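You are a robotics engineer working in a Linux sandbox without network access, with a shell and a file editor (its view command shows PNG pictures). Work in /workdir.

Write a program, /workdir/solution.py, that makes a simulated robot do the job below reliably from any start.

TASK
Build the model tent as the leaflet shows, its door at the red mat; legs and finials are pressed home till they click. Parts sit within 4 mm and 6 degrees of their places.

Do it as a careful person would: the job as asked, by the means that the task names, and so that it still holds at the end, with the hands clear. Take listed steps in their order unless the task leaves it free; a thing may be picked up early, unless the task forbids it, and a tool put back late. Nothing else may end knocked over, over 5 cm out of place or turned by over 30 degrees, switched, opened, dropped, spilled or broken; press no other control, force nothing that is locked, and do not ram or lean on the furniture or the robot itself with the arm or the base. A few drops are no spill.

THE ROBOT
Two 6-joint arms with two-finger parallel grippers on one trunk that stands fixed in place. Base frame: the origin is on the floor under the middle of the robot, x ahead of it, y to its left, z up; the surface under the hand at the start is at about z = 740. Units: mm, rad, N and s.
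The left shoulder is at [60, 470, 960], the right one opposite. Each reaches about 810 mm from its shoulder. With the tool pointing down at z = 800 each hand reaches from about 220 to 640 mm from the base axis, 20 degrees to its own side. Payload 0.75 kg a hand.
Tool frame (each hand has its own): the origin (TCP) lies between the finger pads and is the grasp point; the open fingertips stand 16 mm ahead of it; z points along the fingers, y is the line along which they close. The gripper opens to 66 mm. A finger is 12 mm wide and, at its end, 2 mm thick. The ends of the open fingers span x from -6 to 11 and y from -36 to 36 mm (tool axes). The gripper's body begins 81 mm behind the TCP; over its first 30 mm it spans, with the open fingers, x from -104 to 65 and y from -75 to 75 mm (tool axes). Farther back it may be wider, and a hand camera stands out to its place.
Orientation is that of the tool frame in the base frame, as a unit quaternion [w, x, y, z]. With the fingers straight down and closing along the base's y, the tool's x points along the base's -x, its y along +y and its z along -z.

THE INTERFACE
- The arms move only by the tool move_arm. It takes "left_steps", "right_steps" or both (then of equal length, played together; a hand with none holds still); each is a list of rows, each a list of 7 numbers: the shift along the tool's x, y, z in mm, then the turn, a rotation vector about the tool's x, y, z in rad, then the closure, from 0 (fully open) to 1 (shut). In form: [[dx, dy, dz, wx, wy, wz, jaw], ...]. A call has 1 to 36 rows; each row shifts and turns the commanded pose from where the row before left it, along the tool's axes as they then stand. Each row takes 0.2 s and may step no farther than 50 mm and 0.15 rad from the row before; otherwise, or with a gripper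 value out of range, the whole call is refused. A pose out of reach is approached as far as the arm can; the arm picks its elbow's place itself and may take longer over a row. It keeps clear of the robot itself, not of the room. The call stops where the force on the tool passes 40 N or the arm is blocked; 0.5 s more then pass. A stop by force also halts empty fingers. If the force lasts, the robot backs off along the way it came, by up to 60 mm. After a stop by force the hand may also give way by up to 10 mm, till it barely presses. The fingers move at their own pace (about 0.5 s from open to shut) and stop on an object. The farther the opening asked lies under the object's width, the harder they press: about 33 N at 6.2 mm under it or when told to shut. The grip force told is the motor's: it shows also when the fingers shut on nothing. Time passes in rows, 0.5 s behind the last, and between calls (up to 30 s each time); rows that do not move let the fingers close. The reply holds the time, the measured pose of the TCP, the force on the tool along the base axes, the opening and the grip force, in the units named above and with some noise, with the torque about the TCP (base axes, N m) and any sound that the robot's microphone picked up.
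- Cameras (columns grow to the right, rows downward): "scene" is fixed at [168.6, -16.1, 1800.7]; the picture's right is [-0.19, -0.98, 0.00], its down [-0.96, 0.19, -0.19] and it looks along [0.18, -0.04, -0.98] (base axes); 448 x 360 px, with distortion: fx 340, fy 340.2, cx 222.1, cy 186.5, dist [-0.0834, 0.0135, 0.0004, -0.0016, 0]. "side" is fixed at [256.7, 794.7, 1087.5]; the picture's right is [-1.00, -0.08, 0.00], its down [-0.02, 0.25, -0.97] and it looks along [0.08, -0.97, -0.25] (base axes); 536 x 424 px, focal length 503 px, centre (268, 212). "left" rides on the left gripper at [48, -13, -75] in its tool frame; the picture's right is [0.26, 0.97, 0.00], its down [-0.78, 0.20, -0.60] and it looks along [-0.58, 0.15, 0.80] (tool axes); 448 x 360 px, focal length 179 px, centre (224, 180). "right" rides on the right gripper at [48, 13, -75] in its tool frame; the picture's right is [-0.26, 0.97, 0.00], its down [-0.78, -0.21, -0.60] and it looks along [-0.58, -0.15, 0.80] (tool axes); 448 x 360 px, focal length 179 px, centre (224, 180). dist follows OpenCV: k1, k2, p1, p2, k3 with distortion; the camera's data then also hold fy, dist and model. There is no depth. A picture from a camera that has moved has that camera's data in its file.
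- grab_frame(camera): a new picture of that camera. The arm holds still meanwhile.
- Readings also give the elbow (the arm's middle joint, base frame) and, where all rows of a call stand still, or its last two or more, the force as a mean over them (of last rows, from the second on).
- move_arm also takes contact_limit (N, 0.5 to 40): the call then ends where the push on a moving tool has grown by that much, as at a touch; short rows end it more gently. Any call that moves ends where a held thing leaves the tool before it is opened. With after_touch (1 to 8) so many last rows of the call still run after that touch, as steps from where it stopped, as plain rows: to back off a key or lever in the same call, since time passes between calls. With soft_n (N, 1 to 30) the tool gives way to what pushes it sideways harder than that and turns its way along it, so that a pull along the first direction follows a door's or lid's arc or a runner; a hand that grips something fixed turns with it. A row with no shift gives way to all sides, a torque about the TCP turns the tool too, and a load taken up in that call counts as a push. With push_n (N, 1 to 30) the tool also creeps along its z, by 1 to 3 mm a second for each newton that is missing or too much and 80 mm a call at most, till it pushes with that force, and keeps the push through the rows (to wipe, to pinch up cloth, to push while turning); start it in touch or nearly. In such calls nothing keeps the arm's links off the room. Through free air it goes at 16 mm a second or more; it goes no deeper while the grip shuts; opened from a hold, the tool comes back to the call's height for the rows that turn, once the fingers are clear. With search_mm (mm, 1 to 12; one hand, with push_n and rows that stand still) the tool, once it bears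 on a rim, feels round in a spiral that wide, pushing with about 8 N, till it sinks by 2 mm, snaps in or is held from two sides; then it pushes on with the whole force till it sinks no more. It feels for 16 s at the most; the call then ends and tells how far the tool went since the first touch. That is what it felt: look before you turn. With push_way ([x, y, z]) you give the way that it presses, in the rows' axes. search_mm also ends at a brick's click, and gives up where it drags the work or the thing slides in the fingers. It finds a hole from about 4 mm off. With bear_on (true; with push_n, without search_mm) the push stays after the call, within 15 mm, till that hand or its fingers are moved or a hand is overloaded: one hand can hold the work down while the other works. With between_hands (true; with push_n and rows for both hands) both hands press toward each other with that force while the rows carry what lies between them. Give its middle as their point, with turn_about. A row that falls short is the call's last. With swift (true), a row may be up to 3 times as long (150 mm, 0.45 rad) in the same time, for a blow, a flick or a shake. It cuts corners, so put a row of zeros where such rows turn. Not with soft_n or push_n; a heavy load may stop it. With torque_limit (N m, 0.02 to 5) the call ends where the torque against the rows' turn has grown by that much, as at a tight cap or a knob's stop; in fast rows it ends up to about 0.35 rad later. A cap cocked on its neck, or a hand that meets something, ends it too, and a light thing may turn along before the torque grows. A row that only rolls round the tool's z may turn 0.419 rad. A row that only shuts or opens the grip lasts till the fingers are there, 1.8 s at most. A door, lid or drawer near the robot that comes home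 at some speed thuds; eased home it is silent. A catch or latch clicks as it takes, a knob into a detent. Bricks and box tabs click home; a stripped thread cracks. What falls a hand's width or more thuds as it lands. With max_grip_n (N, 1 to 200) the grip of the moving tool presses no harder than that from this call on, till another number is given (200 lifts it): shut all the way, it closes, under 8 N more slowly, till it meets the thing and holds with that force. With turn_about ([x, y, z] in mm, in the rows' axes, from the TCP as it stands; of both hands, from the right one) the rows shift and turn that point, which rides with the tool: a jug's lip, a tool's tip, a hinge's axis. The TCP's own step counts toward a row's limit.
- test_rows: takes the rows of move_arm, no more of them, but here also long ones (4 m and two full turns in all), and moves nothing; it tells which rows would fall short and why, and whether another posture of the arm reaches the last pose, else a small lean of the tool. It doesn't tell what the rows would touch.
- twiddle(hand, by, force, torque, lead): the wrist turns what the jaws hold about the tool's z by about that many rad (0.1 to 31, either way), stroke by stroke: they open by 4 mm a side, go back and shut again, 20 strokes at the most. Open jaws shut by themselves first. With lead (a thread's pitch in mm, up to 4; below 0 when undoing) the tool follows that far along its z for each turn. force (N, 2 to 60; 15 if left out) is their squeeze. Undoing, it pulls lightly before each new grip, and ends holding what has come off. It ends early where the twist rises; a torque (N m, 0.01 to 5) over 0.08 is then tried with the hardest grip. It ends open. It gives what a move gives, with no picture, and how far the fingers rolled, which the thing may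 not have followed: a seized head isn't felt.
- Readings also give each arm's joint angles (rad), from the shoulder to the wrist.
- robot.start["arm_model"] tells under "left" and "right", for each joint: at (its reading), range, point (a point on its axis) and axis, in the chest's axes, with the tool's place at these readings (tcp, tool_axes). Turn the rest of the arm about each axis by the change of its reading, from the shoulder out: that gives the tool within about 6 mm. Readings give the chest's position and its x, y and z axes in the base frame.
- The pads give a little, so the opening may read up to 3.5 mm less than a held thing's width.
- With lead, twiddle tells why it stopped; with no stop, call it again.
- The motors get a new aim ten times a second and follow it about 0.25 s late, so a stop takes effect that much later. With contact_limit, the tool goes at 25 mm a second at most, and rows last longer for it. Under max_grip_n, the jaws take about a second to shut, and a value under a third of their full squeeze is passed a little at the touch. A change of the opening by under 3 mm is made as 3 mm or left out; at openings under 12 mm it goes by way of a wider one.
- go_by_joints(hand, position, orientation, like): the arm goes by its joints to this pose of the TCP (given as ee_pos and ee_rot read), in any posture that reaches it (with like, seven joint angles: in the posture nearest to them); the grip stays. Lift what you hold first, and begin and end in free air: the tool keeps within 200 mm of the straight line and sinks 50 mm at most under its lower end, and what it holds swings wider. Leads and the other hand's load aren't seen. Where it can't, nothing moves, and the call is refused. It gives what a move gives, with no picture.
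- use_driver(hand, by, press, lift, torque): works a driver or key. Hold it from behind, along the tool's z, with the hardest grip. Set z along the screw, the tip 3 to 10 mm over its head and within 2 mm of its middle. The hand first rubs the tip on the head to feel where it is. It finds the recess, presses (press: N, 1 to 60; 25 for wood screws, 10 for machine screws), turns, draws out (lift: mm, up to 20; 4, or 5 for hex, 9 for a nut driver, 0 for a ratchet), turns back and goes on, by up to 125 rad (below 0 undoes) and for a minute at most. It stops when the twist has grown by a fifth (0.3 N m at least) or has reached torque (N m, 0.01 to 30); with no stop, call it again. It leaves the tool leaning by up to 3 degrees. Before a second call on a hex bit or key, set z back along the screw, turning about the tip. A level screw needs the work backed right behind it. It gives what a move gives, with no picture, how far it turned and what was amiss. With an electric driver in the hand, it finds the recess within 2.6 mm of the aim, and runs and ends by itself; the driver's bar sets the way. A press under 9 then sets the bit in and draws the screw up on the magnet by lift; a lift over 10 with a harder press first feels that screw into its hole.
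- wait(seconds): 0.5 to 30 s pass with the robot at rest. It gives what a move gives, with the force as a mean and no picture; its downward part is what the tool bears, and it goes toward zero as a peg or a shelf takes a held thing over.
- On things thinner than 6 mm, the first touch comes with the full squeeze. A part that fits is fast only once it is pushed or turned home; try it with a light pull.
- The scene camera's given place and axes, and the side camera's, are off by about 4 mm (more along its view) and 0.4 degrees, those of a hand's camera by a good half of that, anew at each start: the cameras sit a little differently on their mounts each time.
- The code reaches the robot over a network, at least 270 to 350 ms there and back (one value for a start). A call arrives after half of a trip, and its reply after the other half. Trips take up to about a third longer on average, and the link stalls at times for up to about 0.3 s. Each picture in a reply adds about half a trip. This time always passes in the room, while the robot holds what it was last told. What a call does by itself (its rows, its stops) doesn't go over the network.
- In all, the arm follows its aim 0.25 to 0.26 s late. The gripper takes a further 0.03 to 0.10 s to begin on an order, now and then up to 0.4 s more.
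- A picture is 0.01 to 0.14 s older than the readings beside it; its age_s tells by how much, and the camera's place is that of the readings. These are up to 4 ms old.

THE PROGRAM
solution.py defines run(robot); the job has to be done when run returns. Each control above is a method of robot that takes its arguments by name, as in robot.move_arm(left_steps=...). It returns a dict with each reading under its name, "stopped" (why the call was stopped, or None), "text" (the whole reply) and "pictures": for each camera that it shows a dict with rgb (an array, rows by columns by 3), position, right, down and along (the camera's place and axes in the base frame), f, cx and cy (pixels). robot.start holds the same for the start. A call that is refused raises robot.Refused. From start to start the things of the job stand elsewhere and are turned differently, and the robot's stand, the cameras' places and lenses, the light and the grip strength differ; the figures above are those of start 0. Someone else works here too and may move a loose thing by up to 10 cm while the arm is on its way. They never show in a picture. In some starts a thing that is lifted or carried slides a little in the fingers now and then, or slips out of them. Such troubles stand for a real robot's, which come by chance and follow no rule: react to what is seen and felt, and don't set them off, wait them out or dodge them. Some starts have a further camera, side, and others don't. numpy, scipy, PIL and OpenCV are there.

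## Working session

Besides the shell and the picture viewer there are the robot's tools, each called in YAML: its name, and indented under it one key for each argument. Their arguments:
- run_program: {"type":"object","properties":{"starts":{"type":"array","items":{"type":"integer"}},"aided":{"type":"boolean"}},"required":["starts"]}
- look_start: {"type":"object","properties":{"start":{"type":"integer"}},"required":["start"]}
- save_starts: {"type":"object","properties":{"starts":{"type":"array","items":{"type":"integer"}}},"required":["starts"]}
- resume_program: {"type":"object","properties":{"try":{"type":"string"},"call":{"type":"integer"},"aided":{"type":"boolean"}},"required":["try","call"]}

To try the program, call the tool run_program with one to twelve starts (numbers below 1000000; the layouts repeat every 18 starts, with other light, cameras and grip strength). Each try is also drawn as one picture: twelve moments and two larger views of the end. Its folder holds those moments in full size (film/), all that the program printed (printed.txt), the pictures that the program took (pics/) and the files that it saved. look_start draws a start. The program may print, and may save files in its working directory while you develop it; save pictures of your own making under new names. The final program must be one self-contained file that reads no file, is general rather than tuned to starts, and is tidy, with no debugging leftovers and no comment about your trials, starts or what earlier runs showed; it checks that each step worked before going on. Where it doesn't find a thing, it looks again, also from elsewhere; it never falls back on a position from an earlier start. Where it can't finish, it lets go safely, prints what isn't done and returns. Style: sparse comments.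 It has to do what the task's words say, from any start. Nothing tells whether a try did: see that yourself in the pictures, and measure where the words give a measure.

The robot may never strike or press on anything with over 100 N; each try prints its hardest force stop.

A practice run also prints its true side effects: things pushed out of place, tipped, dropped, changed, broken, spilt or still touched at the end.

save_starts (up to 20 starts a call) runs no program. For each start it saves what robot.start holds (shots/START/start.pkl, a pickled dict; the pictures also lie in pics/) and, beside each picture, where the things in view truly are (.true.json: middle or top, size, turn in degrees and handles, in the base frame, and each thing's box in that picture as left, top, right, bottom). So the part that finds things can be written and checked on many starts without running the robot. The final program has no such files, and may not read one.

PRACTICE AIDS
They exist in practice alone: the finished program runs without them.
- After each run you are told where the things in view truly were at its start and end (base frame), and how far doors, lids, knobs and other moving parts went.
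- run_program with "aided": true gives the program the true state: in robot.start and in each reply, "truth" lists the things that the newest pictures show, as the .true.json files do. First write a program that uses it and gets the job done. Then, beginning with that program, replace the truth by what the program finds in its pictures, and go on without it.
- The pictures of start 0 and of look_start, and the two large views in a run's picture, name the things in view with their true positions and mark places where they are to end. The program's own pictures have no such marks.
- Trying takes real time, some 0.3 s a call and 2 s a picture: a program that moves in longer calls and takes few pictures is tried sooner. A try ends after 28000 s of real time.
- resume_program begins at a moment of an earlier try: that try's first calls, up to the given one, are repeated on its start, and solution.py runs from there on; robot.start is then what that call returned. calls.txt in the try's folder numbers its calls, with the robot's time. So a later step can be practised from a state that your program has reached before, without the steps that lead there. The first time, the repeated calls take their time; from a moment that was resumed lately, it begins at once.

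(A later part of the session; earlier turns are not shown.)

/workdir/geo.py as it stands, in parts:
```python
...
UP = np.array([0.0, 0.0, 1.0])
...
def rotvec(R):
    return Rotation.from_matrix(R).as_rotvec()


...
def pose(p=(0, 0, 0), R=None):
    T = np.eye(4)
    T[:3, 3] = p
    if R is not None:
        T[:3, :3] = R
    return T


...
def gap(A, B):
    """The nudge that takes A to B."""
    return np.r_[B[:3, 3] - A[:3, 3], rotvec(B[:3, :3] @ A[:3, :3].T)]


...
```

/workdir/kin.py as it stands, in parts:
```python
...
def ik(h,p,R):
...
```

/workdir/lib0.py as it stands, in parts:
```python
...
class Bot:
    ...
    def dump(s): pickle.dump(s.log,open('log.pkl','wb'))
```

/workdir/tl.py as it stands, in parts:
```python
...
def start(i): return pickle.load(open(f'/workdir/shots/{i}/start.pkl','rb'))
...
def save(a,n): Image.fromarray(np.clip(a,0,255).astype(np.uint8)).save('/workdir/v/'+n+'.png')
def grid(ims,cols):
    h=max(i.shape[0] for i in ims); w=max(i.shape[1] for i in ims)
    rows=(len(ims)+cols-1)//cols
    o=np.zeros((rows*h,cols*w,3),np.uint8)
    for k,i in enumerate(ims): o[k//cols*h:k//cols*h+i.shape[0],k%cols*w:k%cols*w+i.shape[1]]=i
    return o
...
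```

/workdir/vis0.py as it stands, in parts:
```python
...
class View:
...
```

View /workdir/v/a.png

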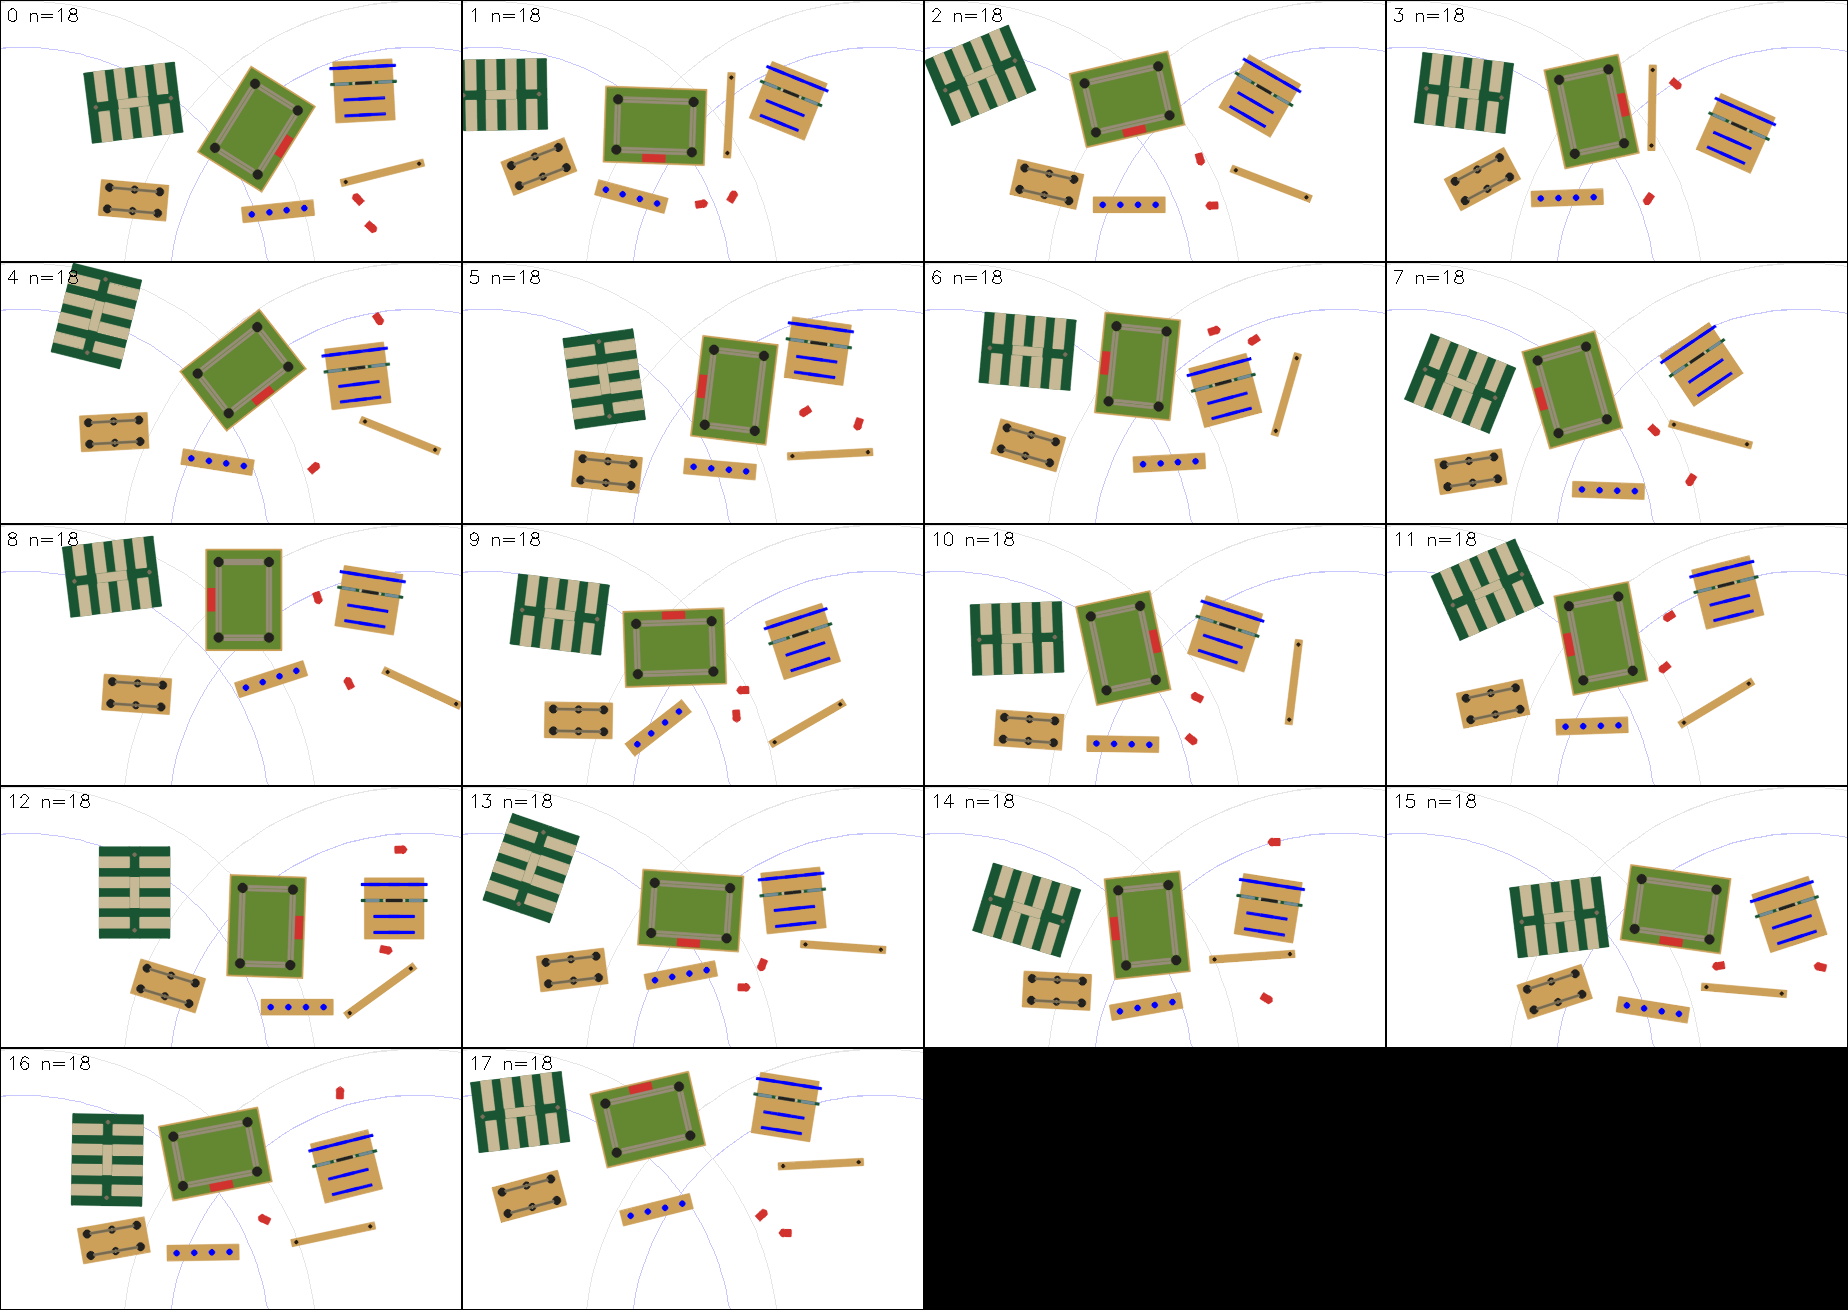

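```bash
cd /workdir; cut -c1-260 runs/009_start0/printed.txt | tail -32; python -c "
from lib0 import *
L=pickle.load(open('runs/009_start0/log.pkl','rb'))
for t,r in L:
    if 'cmd' in r and not r['pictures']:
        h,p,R=r['cmd']; q=np.array(r[h+'_joint angles']); print(t,np.round((kin.ik(h,p,R)-q)*1000),q,r[h+'_torque'])
"
```

```text
 left t 3.7 to [ 450.  400. 1100.] err [ 2.7 -3.4 -0.9] [-0.4  1.5  0.1] F [4.7, -2.1, 2.6] op 65.9 []
{'name': 'model base', 'centre': [456.0, -87.0, 757.0], 'size': [240.0, 180.0, 35.0], 'yaw': -32.0, 'tilt': 0, 'foot_top_z': [740.0, 775.0]}
 right t 7.5 to [ 424.2 -137.9  900. ] err [-2.2 -2.5  1.1] [-0.4  0.2  0.1] F [-4.0, -4.2, 0.0] op 46.0 []
{'name': 'model base', 'centre': [456.0, -87.0, 757.0], 'size': [240.0, 180.0, 35.0], 'yaw': -32.0, 'tilt': 0, 'foot_top_z': [740.0, 775.0]}
 right t 10.3 to [ 424.2 -137.9  810. ] err [ 0.2 -0.1  5.9] [ 0.  -0.3  0.2] F [0.1, 0.8, 1.6] op 46.0 []
{'name': 'model base', 'centre': [456.0, -87.0, 757.0], 'size': [240.0, 180.0, 35.0], 'yaw': -32.0, 'tilt': 0, 'foot_top_z': [740.0, 775.0]}
 right t 12.5 to [ 424.2 -137.9  810. ] err [ 0.1 -0.6  5. ] [-0.1 -0.2  0.2] F [0.7, 0.5, 1.3] op 46.0 []
{'name': 'model base', 'centre': [456.0, -87.0, 757.0], 'size': [240.0, 180.0, 35.0], 'yaw': -32.0, 'tilt': 0, 'foot_top_z': [740.0, 775.0]}
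 right t 14.7 to [ 424.2 -137.9  810. ] err [-0.3 -1.1  4.5] [-0.2 -0.2  0.2] F [-0.7, -0.3, 2.2] op 46.0 []
 right t 16.9 to [ 424.2 -137.9  767. ] err [ 0.4 -0.3  4.8] [ 0.  -0.4  0.2] F [0.3, 0.5, 6.5] op 46.0 []
 right t 19.4 to [ 424.2 -137.9  767. ] err [ 0.5 -0.2  5.5] [ 0.1 -0.1 -0.4] F [-2.1, -1.8, 8.1] op 11.3 []
{'name': 'model base', 'centre': [454.0, -90.0, 757.0], 'size': [240.0, 180.0, 35.0], 'yaw': -31.0, 'tilt': 0, 'foot_top_z': [740.0, 775.0]}
 right t 22.2 to [ 404.2 -107.9  767. ] err [ 10.  -10.7   5.3] [-0.2 -0.4 -1.4] F [0.1, -9.6, 6.3] op 11.5 []
{'name': 'model base', 'centre': [445.0, -72.0, 757.0], 'size': [240.0, 180.0, 35.0], 'yaw': -33.0, 'tilt': 0, 'foot_top_z': [740.0, 775.0]}
[ -1.88  -3.72 -15.3 ]
 right t 24.8 to [414.2 -77.9 767. ] err [ 2.7 -6.2  5.4] [-0.7 -0.1  0.2] F [-6.0, -10.4, 6.5] op 11.5 []
{'name': 'model base', 'centre': [454.0, -41.0, 757.0], 'size': [240.0, 180.0, 35.0], 'yaw': -40.0, 'tilt': 0, 'foot_top_z': [740.0, 775.0]}
[ -1.47  -2.86 -15.4 ]
 right t 27.1 to [434.2 -57.9 767. ] err [-2.3 -1.5  5.3] [-0.5  0.   2.4] F [-10.0, -8.9, 7.1] op 11.8 []
{'name': 'model base', 'centre': [478.0, -24.0, 757.0], 'size': [240.0, 180.0, 35.0], 'yaw': -51.0, 'tilt': 0, 'foot_top_z': [740.0, 775.0]}
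[ -0.53  -2.36 -15.3 ]
 right t 29.7 to [454.2 -37.9 767. ] err [-3.9  1.8  5.6] [-0.4  0.1  2.7] F [-8.8, -6.2, 3.4] op 14.1 []
{'name': 'model base', 'centre': [505.0, -13.0, 757.0], 'size': [240.0, 180.0, 35.0], 'yaw': -65.0, 'tilt': 0, 'foot_top_z': [740.0, 775.0]}
[  0.32  -2.26 -15.6 ]
 right t 31.3 to [450.3 -36.1 772.6] err [0.2 0.4 0. ] [-0.1 -0.1  0.9] F [5.9, 8.3, 7.7] op 13.9 []
 right t 32.9 to [450.3 -36.1 772.6] err [ 1.7 -1.2 -0.2] [-0.2 -0.3  0. ] F [5.0, 3.9, 4.3] op 45.4 []
 right t 35.1 to [422.  -67.3 922.4] err [  1.3  -0.6 -21.9] [-1.7  1.2 -0.2] F [6.4, 7.5, -0.1] op 45.8 []
 [ -3. -22.   0.  29. -25. -31.  15.] [ 0.29 -0.34  0.    2.02 -0.35  0.67  0.47] [-0.01, 0.06, 0.05]
 [-1.  7.  0. -8.  2. -8.  3.] [ 0.74  0.53  0.    1.33 -0.    1.29  1.29] [0.0, 0.08, 0.02]
 [-1. 12.  0. -1.  3. -8.  1.] [ 0.74  0.66  0.    1.42 -0.    1.06  1.3 ] [-0.05, 0.11, 0.02]
 [-1. 12.  0. -1.  3. -7.  1.] [ 0.74  0.66  0.    1.42 -0.    1.06  1.3 ] [-0.04, 0.09, 0.0]
 [-1. 12.  0. -3.  3. -7.  1.] [ 0.74  0.66  0.    1.43 -0.    1.06  1.3 ] [-0.07, 0.1, -0.01]
 [-1. 11.  0. -3.  3. -5.  1.] [ 0.74  0.74  0.    1.44 -0.    0.96  1.3 ] [0.08, 0.05, 0.01]
 [  1.  11.   0.  -1.   0. -10.  -6.] [0.74 0.74 0.   1.44 0.   0.97 1.3 ] [0.17, -0.25, -0.13]
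 [26. 13.  0. -5. 10. -7. -5.] [ 0.79  0.75  0.    1.4  -0.01  0.98  1.37] [0.34, -0.07, -0.14]
 [  9.  13.   0.  -7.   9. -13.   9.] [ 0.83  0.84  0.    1.23 -0.01  1.08  1.56] [0.33, -0.32, 0.12]
 [ -2.  13.   0.  -9.   5. -12.  36.] [ 0.84  0.95  0.    1.02 -0.01  1.19  1.79] [0.21, -0.06, 0.44]
 [ -9.  12.   0.  -6.   5. -11.  40.] [ 0.84  1.09  0.    0.73 -0.01  1.33  2.22] [0.19, -0.37, 0.45]
 [-1. -1.  0.  2.  1. -0. 17.] [ 0.84  1.09  0.    0.72 -0.01  1.33  2.21] [0.01, -0.06, 0.33]
 [ 2. -0.  0. -1.  5.  2.  1.] [ 0.84  1.09  0.    0.72 -0.01  1.33  2.22] [-0.04, 0.12, -0.06]
 [  0. -46.   0.   9.   3.   1.  -1.] [ 0.84  0.77  0.    0.91 -0.01  1.5   2.23] [0.09, -0.06, 0.02]
```

```bash
cd /workdir; cat > err1.py <<'E'
from cal1 import *; import kin
from scipy.optimize import least_squares
I=pickle.load(open('cal_items.pkl','rb'))
for h in('left','right'):
    J=[it for it in I if it['h']==h]
    def res(x,sag=0,show=False):
        out=[]
        for it in J:
            r=it['r']; q=np.array(r[h+'_joint angles']); H=pose(r[h+'_ee_pos'],q2R(r[h+'_ee_rot'])); T0=View(it['pic']).T if 'T0' not in it else it['T0']; it['T0']=T0
            dq=np.insert(x[:6],2,0)
            p0,R0=kin.fk(h,q); 
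            c=p0-R0[:,2]*110; e=np.array(r[h+'_elbow']); w=p0-R0[:,2]*200; a=kin.Rz((-1 if h=='left' else 1)*q[0])[:,0]
            if sag: dq[1]+=x[12]*((w-kin.SH[h])@a/500); dq[3]+=x[13]*((w-e)@a/300); dq[5]+=x[14]*(R0[:,2]@a)
            p1,R1=kin.fk(h,q+dq)
            T=pose(p1,R1)@inv(pose(p0,R0))@T0@pose(x[6:9],rot(x[9:12]))
            g=gap(T,it['T']); out.append(np.r_[g[:3],g[3:]*200])
            if show: print(it['id'],q,g[:3],np.degrees(g[3:]))
        return np.r_[np.ravel(out),x[6:9]/4,x[9:12]/.01,x[:6]/.05,x[12:]/.03]
    for sag in(0,1):
        s=least_squares(res,np.zeros(15),args=(sag,),loss='soft_l1'); print(h,sag,np.degrees(s.x[:6]),s.x[6:9],np.degrees(s.x[9:]),s.fun[:-15].reshape(-1,6).std(0))
    res(s.x,1,True)
E
python err1.py
```

```text
left 0 [-1.09 -0.83  0.91  3.26 -1.72  2.43] [-0.39 -2.98 -2.79] [-0.03 -0.04 -0.15  0.    0.    0.  ] [0.8  0.9  1.15 0.71 0.46 0.28]
left 1 [-1.09 -1.57  0.95  3.27 -1.69  2.42] [-0.3  -3.43 -2.56] [ 0.01 -0.04 -0.16  0.85 -0.    0.01] [0.84 0.91 0.54 0.55 0.65 0.27]
006_2 [0.82 0.09 0.   2.03 0.   1.02 0.73] [-0.06  0.45  0.28] [ 0.08  0.04 -0.08]
006_4 [ 1.23  0.01  0.    2.44 -0.99  0.67  1.95] [-2.36 -1.22  0.61] [-0.2   0.13 -0.01]
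006_6 [ 0.8  -0.09  0.    2.54  0.17  0.19 -0.25] [-0.75 -0.67 -0.27] [-0.05  0.14 -0.09]
006_8 [ 0.42  0.05  0.    2.37  0.94  0.74 -1.96] [-0.53 -0.11 -0.22] [-0.04  0.18 -0.14]
006_10 [ 0.84  0.14  0.    1.99  0.01  1.01 -0.82] [-0.85 -1.25 -0.37] [-0.36 -0.3  -0.13]
006_12 [ 0.62  0.22  0.    1.95  0.37  1.1  -2.02] [-1.59 -0.63  0.02] [-0.21  0.02 -0.06]
006_15 [ 0.5   0.69  0.    1.08  0.    1.38 -0.04] [-0.14  1.4  -0.3 ] [ 0.03 -0.26  0.05]
006_17 [ 0.63  0.44  0.    1.62 -0.3   0.88  0.91] [0.77 1.22 0.6 ] [-0.04 -0.04 -0.05]
006_19 [ 0.89  0.38  0.    2.06 -1.38  0.71  2.15] [-0.26  0.07  0.7 ] [-0.4   0.27 -0.01]
006_21 [ 0.38  0.23  0.    2.15 -2.11 -0.23  1.88] [ 0.55  0.42 -0.51] [-0.01  0.16  0.1 ]
006_23 [ 0.32  0.52  0.    1.42 -2.77 -1.08  1.87] [ 0.11  0.4  -0.66] [-0.04 -0.29  0.1 ]
006_25 [ 0.01  0.54  0.    1.69 -2.11 -1.07  1.09] [ 0.06  1.46 -1.12] [ 0.1   0.01 -0.06]
right 0 [-0.25  0.88 -1.43 -0.25  2.55 -1.85] [-0.58  0.46  5.89] [ 0.07 -0.09 -0.09  0.    0.    0.  ] [1.92 2.02 1.53 3.   1.68 1.67]
right 1 [-0.22  1.36 -1.18 -0.25  2.52 -1.82] [-0.84  0.8   5.55] [ 0.05 -0.1  -0.1  -0.43 -0.36 -0.12] [2.09 2.01 1.3  2.92 1.56 1.66]
006_29 [0.23 0.52 0.   1.32 0.   1.31 0.18] [1.1  1.71 0.18] [-0.08  0.09  0.05]
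006_31 [ 0.3   0.24  0.    2.03 -0.29  0.43  0.49] [-0.26  0.97 -0.04] [ 0.23 -0.05  0.18]
006_33 [ 0.07  0.32  0.    1.83  0.44  0.71 -1.  ] [0.61 1.69 0.08] [-0.08  0.24  0.01]
006_35 [ 0.14  0.56  0.    1.27  0.18  1.31 -1.52] [ 1.45  1.82 -0.21] [-0.05  0.21 -0.05]
006_37 [-0.1   0.64  0.    1.3   0.61  1.35 -1.92] [ 2.04  2.86 -0.48] [-0.09  0.4  -0.14]
006_39 [ 0.52  0.26  0.    1.9  -0.63  0.81  1.44] [0.16 0.23 0.12] [0.12 0.11 0.24]
006_42 [ 0.24  0.25  0.    2.21 -0.    0.68 -0.01] [-0.6   0.74  0.64] [-0.03 -0.22  0.07]
007_3 [ 0.24  0.21  0.    2.21 -0.    0.71 -0.01] [-0.58 -0.04  0.54] [ 0.09 -0.17  0.12]
007_5 [ 0.32  0.22  0.    2.22 -0.01  0.7  -1.41] [-0.03 -0.64  0.56] [ 0.12 -0.08  0.02]
007_7 [-0.09  0.32  0.    2.2   0.66  0.89 -2.33] [0.36 1.35 0.92] [-0.26  0.08 -0.01]
007_9 [ 0.52  0.26  0.    2.33  0.    0.58 -0.22] [-0.47 -1.53  1.04] [ 0.18 -0.18  0.09]
007_11 [ 0.63  0.23  0.    2.37 -0.01  0.57 -1.67] [ 0.93 -4.01 -1.61] [ 1.42 -0.08  0.12]
007_13 [ 0.77  0.22  0.    2.47 -0.66  0.59  2.18] [11.38  6.14 -6.22] [-4.3   2.45 -2.57]
007_16 [ 0.85  0.08  0.    2.04 -0.    1.02  0.75] [-0.14 -2.58 -0.41] [ 0.07 -0.04  0.06]
007_18 [ 1.38  0.06  0.    2.49 -1.23  0.81  2.26] [ 2.49 -4.16 -0.5 ] [0.3  0.29 0.24]
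007_20 [ 0.87 -0.1   0.    2.5  -0.01  0.25 -0.01] [-0.34 -2.79 -0.82] [0.44 0.08 0.13]
007_22 [ 0.73  0.04  0.    2.23  0.43  0.71 -1.25] [-0.34 -2.68 -0.65] [ 0.1  -0.01 -0.11]
007_26 [ 0.7   0.48  0.    1.36  0.05  1.15 -0.33] [ 0.73 -0.62 -0.24] [0.02 0.15 0.01]
007_28 [ 0.68  0.49  0.    1.61  0.15  0.76 -0.43] [ 0.41 -0.28  0.54] [ 0.08  0.12 -0.08]
007_30 [ 0.71  0.69  0.    1.37  0.11  0.84 -0.36] [ 0.25 -0.13  0.11] [ 0.03  0.07 -0.04]
007_32 [ 0.53  0.7   0.    1.35  0.1   0.94 -0.53] [0.43 0.52 0.46] [ 0.04  0.07 -0.02]
007_34 [ 0.43  0.62  0.    1.75  0.87  0.43 -1.32] [-0.18  0.61  0.75] [-0.16  0.24 -0.06]
007_36 [ 0.9   0.65  0.    1.42  0.01  1.08 -0.12] [ 0.88 -1.17  0.83] [0.02 0.12 0.06]
007_38 [ 0.66  0.53  0.    1.81  0.34  0.45 -0.64] [ 0.36 -0.62  0.7 ] [0.04 0.03 0.02]
007_40 [ 0.7   0.62  0.    1.47 -0.    1.06  1.26] [0.5  0.4  0.39] [-0.14  0.07  0.02]
008_25 [ 0.74  0.53  0.    1.33 -0.    1.28  1.3 ] [ 0.69  0.52 -0.25] [-0.21  0.1   0.03]
009_1 [ 0.48 -0.08  0.    1.73 -0.    1.5   0.47] [ 0.54 -0.69 -1.54] [-0.12  0.04  0.03]
009_3 [ 0.74  0.53  0.    1.33 -0.    1.29  1.29] [ 0.5   0.44 -0.26] [-0.25  0.1   0.03]
009_5 [ 0.74  0.66  0.    1.42 -0.    1.06  1.3 ] [0.58 0.35 0.44] [-0.18  0.11  0.04]
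009_7 [ 0.74  0.66  0.    1.42 -0.    1.06  1.3 ] [0.67 0.72 0.25] [-0.17  0.09  0.05]
```

```bash
cd /workdir; cat > arm0.py <<'E'
from geo import *
SHOULDER={'left':np.array([60.,470,960]),'right':np.array([60.,-470,960])}
UPPER,CRANK,FORE,WRIST=305.8,0.1962,300.0,199.7
def Rz(a): c,s=np.cos(a),np.sin(a); return np.array([[c,-s,0],[s,c,0],[0,0,1]])
def Ry(a): c,s=np.cos(a),np.sin(a); return np.array([[c,0,s],[0,1,0],[-s,0,c]])
def chain(h,q):
    R0=Rz(q[0]); s=SHOULDER[h]; e=s+R0@Ry(q[1]+CRANK)[:,2]*UPPER; R3=R0@Ry(q[1]+q[2]); w=e+R3[:,2]*FORE
    R4=R3@Rz(q[3]); R=R4@Ry(q[4])@Rz(q[5]); p=w+R[:,2]*WRIST
    A=np.array([UP,R0[:,1],R0[:,1],R3[:,2],R4[:,1],R[:,2]]); O=np.array([s,s,e,w,w,w])
    return pose(p,R),np.vstack([np.cross(A,p-O).T,A.T]),e
def q6(h,q):
    s=-1 if h=='left' else 1
    return np.delete(q,2)*[s,1,1,s,1,s]
E
cat > id1.py <<'E'
from arm0 import *; from lib0 import q2R; import kin,pickle,glob
np.set_printoptions(precision=2,suppress=True,linewidth=200)
for h in('left','right'):
  E=[];Tq=[];G=[]
  for f in sorted(glob.glob('runs/00[6-9]*/log.pkl')):
    for t,r in pickle.load(open(f,'rb')):
        if 'cmd' in r and not r['pictures'] and r['cmd'][0]==h and not r['stopped'] and 'reach' not in r['text']:
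            _,p,R=r['cmd']; q=q6(h,r[h+'_joint angles']); qc=kin.ik(h,p,R)
            if qc is None: continue
            T,J,e=chain(h,q); G.append(np.r_[gap(T,pose(r[h+'_ee_pos'],q2R(r[h+'_ee_rot'])))*[1,1,1,1e3,1e3,1e3],np.array(r[h+'_elbow'])-e])
            if q[4]<0: continue
            E.append(q6(h,qc)-q); Tq.append(-J.T@np.r_[np.array(r[h+'_contact_force'])/1000,r[h+'_torque']])
  E=np.array(E);Tq=np.array(Tq); G=np.array(G); print(h,len(E),G.mean(0),G.std(0))
  for j in range(6): 
    k=np.polyfit(E[:,j],Tq[:,j],1); print(j,k,np.corrcoef(E[:,j],Tq[:,j])[0,1].round(2),np.percentile(E[:,j]*1000,[5,25,50,75,95]),np.percentile(Tq[:,j],[5,25,50,75,95]))
E
python id1.py; python -c "
import pickle
s=pickle.load(open('/workdir/shots/0/start.pkl','rb'))
print(s['arm_model']['right'])"
```

```text
left 8 [-0.03 -0.04 -0.01 -0.57 -0.83 -0.15 -0.15 -0.17 -0.15] [0.12 0.21 0.32 0.98 0.66 1.19 0.34 0.24 0.28]
0 [56.5   0.11] 0.52 [-3.17 -1.67 -1.17  2.83  2.95] [-0.31  0.04  0.09  0.2   0.45]
1 [-41.73  -0.66] -0.52 [-21.13 -17.58 -13.83 -12.46 -11.02] [-0.47 -0.25  0.04  0.26  0.29]
2 [127.55  -1.5 ] 0.91 [15.35 16.85 19.85 23.11 28.3 ] [0.33 0.42 1.16 1.86 1.93]
3 [ 0.13 -0.05] 0.01 [ 6.77 13.8  27.05 29.05 29.05] [-0.16 -0.08 -0.04 -0.01  0.06]
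4 [-22.24   0.12] -0.3 [-29.8  -26.25 -23.5  -20.75 -16.92] [0.28 0.31 0.53 1.02 1.07]
5 [1.14 0.03] 0.35 [-28.08 -22.28 -15.78 -12.78  -3.98] [-0.03  0.01  0.02  0.04  0.04]
right 51 [ 0.15 -0.01  0.11  0.19 -0.73 -0.94 -0.07 -0.05  0.08] [0.24 0.27 0.32 1.28 1.13 1.22 0.35 0.32 0.33]
0 [92.51 -0.05] 0.71 [-6.47 -2.63 -0.65  2.06  7.62] [-0.81 -0.29 -0.04  0.17  0.57]
1 [8.09 0.27] 0.12 [-35.28 -18.2    2.47  11.44  33.75] [-1.48 -0.61 -0.1   0.66  3.45]
2 [14.44 -0.04] 0.18 [-8.22 -3.9   2.8   9.55 27.21] [-2.06 -1.5   0.33  1.23  2.29]
3 [1.12 0.02] 0.05 [-10.05   0.     3.     5.    15.78] [-0.2  -0.07 -0.    0.08  0.29]
4 [ 0.43 -0.07] 0.01 [-60.91 -20.02 -11.5   -4.92   0.39] [-1.8  -0.98  0.08  0.63  1.72]
5 [5.53 0.01] 0.63 [-14.4   -3.73   2.25   6.76  25.41] [-0.05 -0.02  0.01  0.03  0.22]
{'at': [0.47717, -0.08081, 0.0, 1.72788, -0.00035, 1.50378, 0.47473], 'range': [[-3.05433, 3.05433], [-1.81514, 1.22173], [0.0, 0.0], [0.03491, 3.10669], [-3.05433, 3.05433], [-1.8326, 2.19911], [-3.05433, 3.05433]], 'point': [[60.0, -470.0, -48.1], [60.0, -470.0, 0.0], [60.0, -470.0, 0.0], [91.2, -453.9, 303.8], [268.4, -362.3, 288.6], [357.0, -316.5, 280.9], [356.1, -317.0, 176.2]], 'axis': [[0.0, 0.0, 1.0], [-0.4592, 0.8883, 0.0], [0.0, 0.0, 0.0], [-0.4592, 0.8883, 0.0], [0.8857, 0.4579, -0.0763], [-0.4592, 0.8883, -0.0003], [-0.0081, -0.0045, -1.0]], 'slides': [False, False, False, False, False, False, False], 'tcp': [355.4, -317.4, 81.2], 'tool_axes': [[-1.0, -0.0015, 0.0073], [-0.0015, 1.0, -0.0045], [-0.0073, -0.0045, -1.0]]}
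```

```bash
cd /workdir; cat > lib1.py <<'E'
from arm0 import *; from lib0 import q2R,R2q,ori; import kin,pickle
np.set_printoptions(precision=2,suppress=True,linewidth=200)
def ik6(h,T): return q6(h,kin.ik(h,T[:3,3],T[:3,:3]))
class A:
    def __init__(s,robot,h): s.r=robot; s.h=h; s.jaw=0; s.log=[]
    def jump(s,T):
        q=ik6(s.h,T); r=s.r.go_by_joints(hand=s.h,position=T[:3,3].tolist(),orientation=R2q(T[:3,:3]),like=kin.ik(s.h,T[:3,3],T[:3,:3]).tolist()); s.qc=q; s.read(r,'jump')
    def read(s,r,tag):
        h=s.h; q=q6(h,r[h+'_joint angles']); T,J,e=chain(h,q); W=np.array([5,5,5,700,700,700.]); g=gap(T,pose(r[h+'_ee_pos'],q2R(r[h+'_ee_rot'])))
        s.q=q+np.linalg.lstsq(np.vstack([J*W[:,None],np.eye(6)*2000]),np.r_[g*W,np.zeros(6)],rcond=None)[0]; s.last=r
        s.tau=-J.T@np.r_[np.array(r[h+'_contact_force'])/1000,r[h+'_torque']]
        s.log.append((tag,r['time_s'],s.qc.copy(),s.q,s.tau,r[h+'_contact_force'],r[h+'_ee_pos'],r['stopped']))
        if 'is now the measured' in r['text']: s.qc=s.q
    def play(s,Q,tag='',**kw):
        T0=chain(s.h,s.qc)[0]; rows=[]
        for q in Q:
            T=chain(s.h,q)[0]; D=inv(T0)@T; rows.append([*D[:3,3].tolist(),*rotvec(D[:3,:3]).tolist(),s.jaw]); T0=T
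        s.qc=np.array(q); r=s.r.move_arm(**{s.h+'_steps':rows},**kw); s.read(r,tag); return r
    def go(s,T,tag='',still=2):
        q=ik6(s.h,T); n=int(max(np.abs(q-s.qc).sum()/.1,np.linalg.norm(T[:3,3]-chain(s.h,s.qc)[0][:3,3])/25))+1
        Q=[s.qc+(q-s.qc)*min(1,(i+1)/n) for i in range(n+still)]
        for i in range(0,len(Q),36): r=s.play(Q[i:i+36],tag)
        return r
E
cat > solution.py <<'E'
import sys; sys.path.insert(0,'/workdir')
from lib1 import *
def run(robot):
    L,R=A(robot,'left'),A(robot,'right')
    L.jump(pose((300,130,1000),ori(-75,40)))
    R.jump(pose((330,-130,960),ori(0,0)))
    pics=[]
    for yaw,jaw in((0,0),(45,1),(90,0),(150,1),(-90,1)):
        R.jaw=jaw; r=R.go(pose((330,-130,960),ori(yaw,0)),still=4); pics.append((r,robot.grab_frame(camera='left'),robot.grab_frame(camera='side')))
    for T in (pose((330,-130,960),ori(50,0)),pose((480,-40,900),ori(45,35))):
        R.go(T,'go'); q=R.qc.copy()
        for i in range(5): R.play([q],'rest')
        for a in [*range(0,40,5),*range(40,-40,-5),*range(-40,1,5)]:
            R.play([q+a/1000*np.array([.5,1,-1,1,1,1])]*3,'stair')
        for i in range(4): R.read(robot.wait(seconds=2),'wait')
    R.go(pose((330,-300,900),ori(30,0)))
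    for z in (800,770,760,750,740,730,720,730,740,750,760,770,800): R.go(pose((400,-260,z),ori(30,0)),'press',3)
    pickle.dump((R.log,pics),open('log.pkl','wb'))
E
```

```text
(no output)
```

run_program:
  starts: [0]
  aided: true

```text
start 0: the program ran to its end; ended at 201 s after 118 calls; force stops 4, the hardest at 57 N; side effects: none; picture: runs/010_start0/film.png
truly, at the start (base frame, mm): model base middle [456.0, -87.0, 757.0], turned -32.0 degrees; end wall middle [490.0, -346.0, 791.0], turned -87.0 degrees; end wall middle [528.0, -344.0, 791.0], turned -87.0 degrees; door wall middle [566.0, -342.0, 791.0], turned -87.0 degrees; window wall middle [604.0, -340.0, 791.0], turned -87.0 degrees; gable frame middle [261.0, 208.0, 788.0], turned -5.0 degrees; gable frame middle [312.0, 203.0, 788.0], turned -5.0 degrees; ridge pole middle [352.0, -387.0, 746.0], turned -76.0 degrees; striped roof middle [519.0, 206.0, 778.0], turned 97.0 degrees; tent leg middle [253.0, -76.0, 800.0], turned -84.0 degrees; tent leg middle [258.0, -118.0, 800.0], turned -84.0 degrees; tent leg middle [263.0, -159.0, 800.0], turned -84.0 degrees; tent leg middle [268.0, -201.0, 800.0], turned -84.0 degrees; finial middle [290.0, -328.0, 748.0], turned 42.0 degrees; finial middle [222.0, -361.0, 748.0], turned -132.0 degrees; gable holder middle [286.0, 206.0, 751.0], turned -95.0 degrees
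truly, at the end (base frame, mm): model base middle [456.0, -87.0, 757.0], turned -32.0 degrees; end wall middle [490.0, -346.0, 791.0], turned -87.0 degrees; end wall middle [528.0, -344.0, 791.0], turned -87.0 degrees; door wall middle [566.0, -342.0, 791.0], turned -87.0 degrees; window wall middle [604.0, -340.0, 791.0], turned -87.0 degrees; gable frame middle [261.0, 208.0, 788.0], turned -5.0 degrees; gable frame middle [312.0, 203.0, 788.0], turned -5.0 degrees; ridge pole middle [352.0, -387.0, 746.0], turned -76.0 degrees; striped roof middle [519.0, 206.0, 778.0], turned 97.0 degrees; tent leg middle [253.0, -76.0, 800.0], turned -84.0 degrees; tent leg middle [258.0, -118.0, 800.0], turned -84.0 degrees; tent leg middle [263.0, -159.0, 800.0], turned -84.0 degrees; tent leg middle [268.0, -201.0, 800.0], turned -84.0 degrees; finial middle [290.0, -328.0, 748.0], turned 42.0 degrees; finial middle [222.0, -361.0, 748.0], turned -132.0 degrees; wall holder middle [547.0, -343.0, 752.0], turned -87.0 degrees
```

```bash
cd /workdir; python -c "
from lib1 import *; from tl import *
log,pics=pickle.load(open('runs/010_start0/log.pkl','rb'))
for tag,t,qc,q,tau,F,p,st in log: print(tag,t,np.round((qc-q)*1000).astype(int),tau,*((F,p,st) if tag=='press' else ()))
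ims=[]
for r,a,b in pics: ims.append(a['pictures']['left']['rgb'][::-1,::-1])
for r,a,b in pics[:3]: ims.append(up(b['pictures']['side']['rgb'][150:330,100:324],2))
save(grid(ims,4),'a')
"
```

```text
jump 3.8 [  3   1 -16   3  -1   5] [ 0.04 -0.35 -1.82  0.06 -1.25 -0.01]
 5.6 [  0  -2 -12   3   0   1] [ 0.57 -0.49 -1.51  0.27 -0.96 -0.01]
 9.9 [-1 -6 -7  3  1 -5] [-0.02 -0.35 -0.86 -0.08 -0.46  0.  ]
 14.3 [ 0 -8 -5  2 -2 -3] [ 0.3  -0.43 -1.69  0.17 -0.95 -0.01]
 19.2 [ 1 -9 -4  0 -1 -3] [-0.15 -0.03 -0.54 -0.11 -0.36 -0.01]
 28.3 [ -1 -11  -5   2   0   4] [-0.44  0.04 -0.83 -0.23 -0.68  0.01]
 31.2 [ -1 -11  -9   2   5   4] [-0.09  0.26  0.87  0.01  0.43  0.04]
go 38.5 [ -1 -11  -9   0   3  -3] [0.11 0.51 0.77 0.03 0.2  0.01]
rest 39.6 [ -1 -11  -9   0   4  -3] [ 0.15  0.46  0.9   0.    0.34 -0.06]
rest 40.6 [ -1 -11 -11   0   5  -3] [-0.06  0.37  0.29 -0.04 -0.05  0.01]
rest 41.7 [ -1 -11 -11   0   4  -3] [-0.05  0.72  0.87 -0.02  0.19  0.01]
rest 42.7 [ -1 -11 -11   0   4  -3] [ 0.09  0.42  0.52  0.01  0.13 -0.04]
rest 43.8 [ -1 -11 -11   0   4  -3] [-0.26  0.16  0.47 -0.13  0.21 -0.01]
stair 45.2 [ -1 -11 -11   0   4  -3] [-0.2   0.09  0.01 -0.09 -0.07 -0.02]
stair 46.7 [  2  -6 -16   0   8   4] [-0.1  -0.29 -1.45 -0.01 -0.85  0.01]
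stair 48.2 [  4  -6 -10   3   3   9] [ 0.27 -0.51 -1.63  0.16 -0.85  0.03]
stair 49.7 [  2  -3 -12   6   2   0] [-0.1  -0.72 -2.07  0.02 -1.09  0.05]
stair 51.1 [  4  -3 -11   1  -1   5] [ 0.49 -0.35 -1.61  0.28 -0.93  0.01]
stair 52.5 [ 2 -5 -9  4  0  5] [-0.16 -0.75 -2.03  0.06 -1.04  0.03]
stair 54.0 [ -1  -4 -11   7   2  -2] [ 0.11 -0.46 -1.92  0.08 -1.11  0.01]
stair 55.5 [ 1 -6 -7  2 -3  3] [-0.34 -0.38 -1.44 -0.07 -0.81 -0.01]
stair 57.1 [ 0 -4 -9  3 -3  1] [-0.   -0.23 -1.36  0.09 -0.87  0.01]
stair 58.6 [-1 -9 -4 -3 -6 -1] [-0.12  0.52  0.11 -0.06 -0.27  0.01]
stair 60.1 [ -3 -14   1  -1  -5   1] [ 0.19  0.49  0.37  0.05 -0.09 -0.01]
stair 61.5 [ -3 -19   6  -1  -5  -2] [ 0.09  0.8   1.09 -0.01  0.31 -0.04]
stair 63.0 [ -5 -24   8   1 -10   0] [-0.01  0.04  0.91 -0.07  0.56 -0.03]
stair 64.4 [ -4 -29   4  -2  -6  -3] [ 0.12 -0.03  1.34  0.01  0.91 -0.06]
stair 65.9 [ -3 -34  -1   3  -1  -1] [-0.24  0.07  1.93 -0.08  1.32  0.04]
stair 67.3 [  0 -38   2  -2  -5   6] [-0.21  0.27  1.42 -0.09  0.86 -0.01]
stair 68.8 [ -2 -43   3  -2  -6   1] [ 0.   -0.33  1.17 -0.04  1.01 -0.05]
stair 70.2 [  0 -42   0  -5  -2  -1] [ 0.33 -0.11  1.74  0.09  1.26 -0.03]
stair 71.7 [ -1 -39  -4  -5   2   3] [-0.26 -0.14  1.82 -0.17  1.31 -0.02]
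stair 73.1 [  0 -43  -1  -5  -3   0] [-0.5  -0.6   0.74 -0.25  0.82 -0.02]
stair 74.5 [  1 -42   1  -3  -3   5] [-0.2  -0.25  1.08 -0.07  0.9   0.02]
stair 76.0 [ -1 -40  -3  -4   1   0] [ 0.42 -0.19  1.92  0.17  1.39 -0.02]
stair 77.5 [ -2 -44   1  -4  -4   6] [-0.03 -0.65  0.86 -0.06  0.89 -0.03]
stair 78.9 [  2 -43   0  -4  -2   4] [-0.04 -0.36  1.38 -0.02  1.11 -0.02]
stair 80.4 [  0 -39  -2  -2  -2   4] [-0.01 -0.32  1.45 -0.05  1.14 -0.06]
stair 81.8 [  2 -34  -7   5   3   6] [-0.22 -0.37  1.12 -0.04  1.06  0.01]
stair 83.3 [  3 -29 -12   3   6   4] [ 0.22 -0.53  0.13  0.13  0.45 -0.01]
stair 84.7 [  2 -23 -13   5   2   7] [-0.31 -0.66 -1.23 -0.1  -0.49  0.05]
stair 86.2 [  0 -17 -12   6   2   2] [ 0.16 -0.87 -1.34  0.05 -0.47 -0.03]
stair 87.7 [  2 -12 -15  -1   2   7] [ 0.07 -0.54 -1.18  0.02 -0.47  0.01]
stair 89.1 [  1  -8 -14   4   2   0] [ 0.4  -0.2  -1.14  0.21 -0.64  0.01]
stair 90.6 [  2  -3 -10   4   0   5] [ 0.13  0.04 -0.73  0.08 -0.55  0.02]
stair 92.0 [ -1  -4 -11   5   1  -3] [-0.38 -0.35 -1.9  -0.09 -1.14  0.04]
wait 94.9 [-1 -4 -9  5  1 -3] [-0.25 -0.18 -1.36 -0.09 -0.87  0.02]
wait 97.7 [-1 -4 -8  5  0 -3] [ 0.15 -0.17 -1.06  0.17 -0.62  0.04]
wait 100.6 [-1 -6 -7  5  1 -3] [-0.13 -0.1  -0.95  0.01 -0.58  0.02]
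wait 103.5 [-1 -6 -6  5 -1 -3] [ 0.09  0.18 -0.5   0.02 -0.42  0.01]
go 107.3 [ -3  -5 -15  -7  -6   8] [ 0.07  0.25 -1.22  0.03 -0.91  0.01]
rest 108.3 [ -3  -5 -15  -7  -6   8] [-0.79 -0.39 -1.87 -0.13 -1.16  0.02]
rest 109.4 [ -3  -5 -13  -7  -4   8] [-0.41  0.07 -1.49 -0.03 -0.97  0.03]
rest 110.5 [ -2  -7 -11  -7  -4   8] [ 0.2   0.35 -1.05  0.08 -0.78  0.03]
rest 111.5 [ -2  -7 -11  -7  -4   8] [-0.18 -0.05 -1.28  0.   -0.83  0.03]
rest 112.6 [ -1  -7 -11  -7  -4   8] [-0.16 -0.46 -1.57 -0.02 -0.91 -0.  ]
stair 114.0 [ -1  -7 -10  -7  -4   8] [ 0.03  0.03 -1.27  0.03 -0.86  0.  ]
stair 115.5 [ -1  -3 -15   6   4  -5] [-0.49  0.72 -0.21 -0.09 -0.35 -0.  ]
stair 116.9 [  2  -5 -18   1   9   2] [ 0.15 -0.55 -1.91  0.04 -1.06  0.01]
stair 118.3 [ 2 -9 -9 -3 -1  7] [ 0.33 -0.83 -1.81  0.08 -0.93 -0.  ]
stair 119.8 [  2  -6 -12  -6   3  12] [ 0.23  0.18 -1.07  0.09 -0.71  0.03]
stair 121.3 [ 0 -8 -7  6 -5 -6] [ 0.04 -0.35 -1.67 -0.01 -0.92 -0.02]
stair 122.8 [  2  -8 -10   2  -2   1] [ 0.41 -0.28 -1.68  0.13 -1.    0.02]
stair 124.2 [  4  -5 -13  -2   1   6] [ 0.47 -0.87 -2.07  0.13 -1.06  0.04]
stair 125.7 [  5  -3 -18  -6   6  11] [ 0.46 -0.54 -2.17  0.14 -1.22  0.06]
stair 127.2 [  2  -9 -12  -2   3   2] [-0.1   0.73  0.48 -0.02  0.06  0.01]
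stair 128.6 [  0 -15  -7  -9   0  10] [-0.58  0.78  0.62 -0.09  0.18  0.01]
stair 130.1 [  0 -20  -2 -10  -5   5] [-0.44  0.4   0.55 -0.11  0.26 -0.01]
stair 131.6 [ -2 -25   2   1  -5  -4] [-0.45  0.82  1.64 -0.07  0.8   0.02]
stair 133.1 [  0 -30  -5  -6   2   9] [-0.44  0.78  1.35 -0.06  0.6   0.  ]
stair 134.5 [ -1 -34  -2  -4  -3   5] [-0.15 -0.07  0.98 -0.08  0.63 -0.04]
stair 136.0 [  1 -38  -2  -9  -4   7] [0.03 0.08 1.69 0.04 1.   0.01]
stair 137.4 [ -2 -43   1  -4  -6   1] [ 0.29  0.44  1.86  0.03  0.99 -0.02]
stair 138.9 [ -1 -47  -3  -5  -1  -3] [ 0.   -0.27  1.1  -0.05  0.7  -0.03]
stair 140.4 [ -2 -51   2  -7  -7   5] [-0.15 -0.07  1.87 -0.09  1.11 -0.06]
stair 141.9 [ -4 -48  -2   2  -4  -4] [ 0.01 -0.62  1.28 -0.02  0.88 -0.01]
stair 143.3 [ -3 -49   2  -1  -9  -5] [ 0.1  -0.35  1.44  0.01  0.95 -0.01]
stair 144.7 [ -1 -49   1  -3  -7   7] [-0.3  -0.71  1.38 -0.08  0.96 -0.03]
stair 146.2 [ -2 -51   5  -4 -12   2] [-0.18 -0.12  1.72 -0.06  1.01 -0.03]
stair 147.6 [ -4 -52   8  10 -11  -8] [ 0.31  0.1   1.75  0.04  0.96 -0.02]
stair 149.1 [  0 -50   6  -5 -15  11] [-0.4  -0.41  1.71 -0.03  1.05  0.01]
stair 150.6 [  2 -45  -1   0  -1   0] [ 0.35 -0.28  1.27  0.02  0.74 -0.05]
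stair 152.0 [  1 -39  -5   3  -6   2] [-0.05 -1.31 -0.56  0.03 -0.05  0.05]
stair 153.5 [  2 -33  -9  -1  -1   7] [ 0.39 -0.64 -0.56  0.08 -0.26  0.01]
stair 154.9 [ -1 -28  -9   1  -2   2] [ 0.39 -1.12 -1.59  0.08 -0.69  0.03]
stair 156.4 [  1 -23  -9   0   0   3] [-0.02 -0.62 -1.24 -0.06 -0.57 -0.04]
stair 157.8 [  2 -18 -10   0   1   6] [-0.27 -1.13 -1.87 -0.03 -0.85  0.02]
stair 159.3 [  3 -13 -10  -2  -4  11] [ 0.44 -0.14 -1.33  0.07 -0.7  -0.  ]
stair 160.7 [  4  -9 -12  -4   1   8] [ 0.03 -0.4  -1.67  0.04 -0.88  0.03]
wait 163.6 [  4 -10 -10  -4   1   8] [ 0.4  -0.04 -1.23  0.14 -0.72  0.06]
wait 166.4 [  3 -10  -8  -4   1   8] [ 0.45  0.01 -0.94  0.08 -0.52 -0.  ]
wait 169.3 [  3 -12  -8  -4   1   8] [-0.14  1.19  0.48 -0.01  0.06  0.01]
wait 172.2 [  2 -12  -8  -4   1   6] [-0.17  0.66  0.43  0.02  0.13  0.03]
 177.4 [  0 -35  -1   0   3   5] [-0.03 -0.25  1.52 -0.05  1.15 -0.01]
press 180.6 [-2 -5 -5  0 -7  0] [ 0.03 -0.09 -1.61 -0.   -0.98 -0.01] [-4.1, -2.6, 1.8] [395.9, -261.5, 797.0] None
press 182.5 [-2 -9  3  0 -4  0] [ 0.06  0.61  0.08  0.01 -0.23  0.01] [-0.3, -0.4, 2.1] [398.7, -260.0, 767.2] None
press 184.2 [-1 -5  3  0 -5  2] [-0.16  1.08  0.63 -0.09 -0.04 -0.04] [0.2, 0.7, 2.8] [399.1, -260.3, 758.6] None
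press 185.8 [  0  14   1   0 -19   2] [-0.3   8.19  1.67 -0.07 -1.62  0.03] [-5.8, -2.8, 24.6] [399.3, -260.1, 755.8] None
press 187.2 [  0  41  -2  -2 -42   9] [-0.73  6.48  0.67 -0.19 -1.48  0.07] [-7.2, -2.5, 20.0] [399.5, -259.8, 755.9] stopped in row 3 (right hand): the force on the tool passed its limit at 46 N (the readings are from after the stop); the commanded pose is now the measured one
press 188.6 [ -5  68  -4   5 -66  -7] [-0.33  1.7  -0.1  -0.1  -0.49  0.02] [-2.9, -0.9, 5.5] [399.2, -259.3, 756.3] stopped in row 4 (right hand): the force on the tool passed its limit at 48 N (the readings are from after the stop); the commanded pose is now the measured one
press 190.4 [ -4  94  -6   3 -91   0] [-0.24  2.93  1.15 -0.04 -0.23  0.04] [-0.8, 0.1, 7.9] [399.4, -259.1, 756.3] stopped in row 3 (right hand): the force on the tool passed its limit at 57 N (the readings are from after the stop); the commanded pose is now the measured one
press 192.2 [ -4  69  -7   2 -60  -1] [-0.44  2.7   1.15 -0.11 -0.17  0.03] [-0.8, 0.7, 7.2] [399.3, -259.2, 756.3] stopped in row 4 (right hand): the force on the tool passed its limit at 57 N (the readings are from after the stop); the commanded pose is now the measured one
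press 193.9 [ -3  44  -8   2 -29   0] [-0.3   6.69 -2.82 -0.08 -3.68  0.02] [-15.8, -9.0, 26.2] [399.5, -259.3, 756.0] None
press 195.6 [ -3  18  -4   0 -11   0] [-0.35  1.46 -1.36 -0.14 -1.18 -0.01] [-5.9, -2.6, 6.7] [399.2, -259.2, 756.3] None
press 197.2 [-2 -7 -4  0 -3  0] [-0.19 -0.35 -0.11 -0.09  0.13 -0.01] [-0.3, 0.4, -1.2] [396.4, -261.0, 756.8] None
press 198.9 [ -2 -16  -4   0  -6   0] [-0.06 -1.1  -0.11 -0.04  0.38 -0.01] [0.8, 0.7, -3.7] [394.8, -262.5, 762.8] None
press 200.7 [ -2 -17  -7   0  -7   0] [-0.12 -1.2  -0.57 -0.06  0.16 -0.02] [-0.2, 0.3, -3.4] [393.7, -262.9, 791.7] None
```

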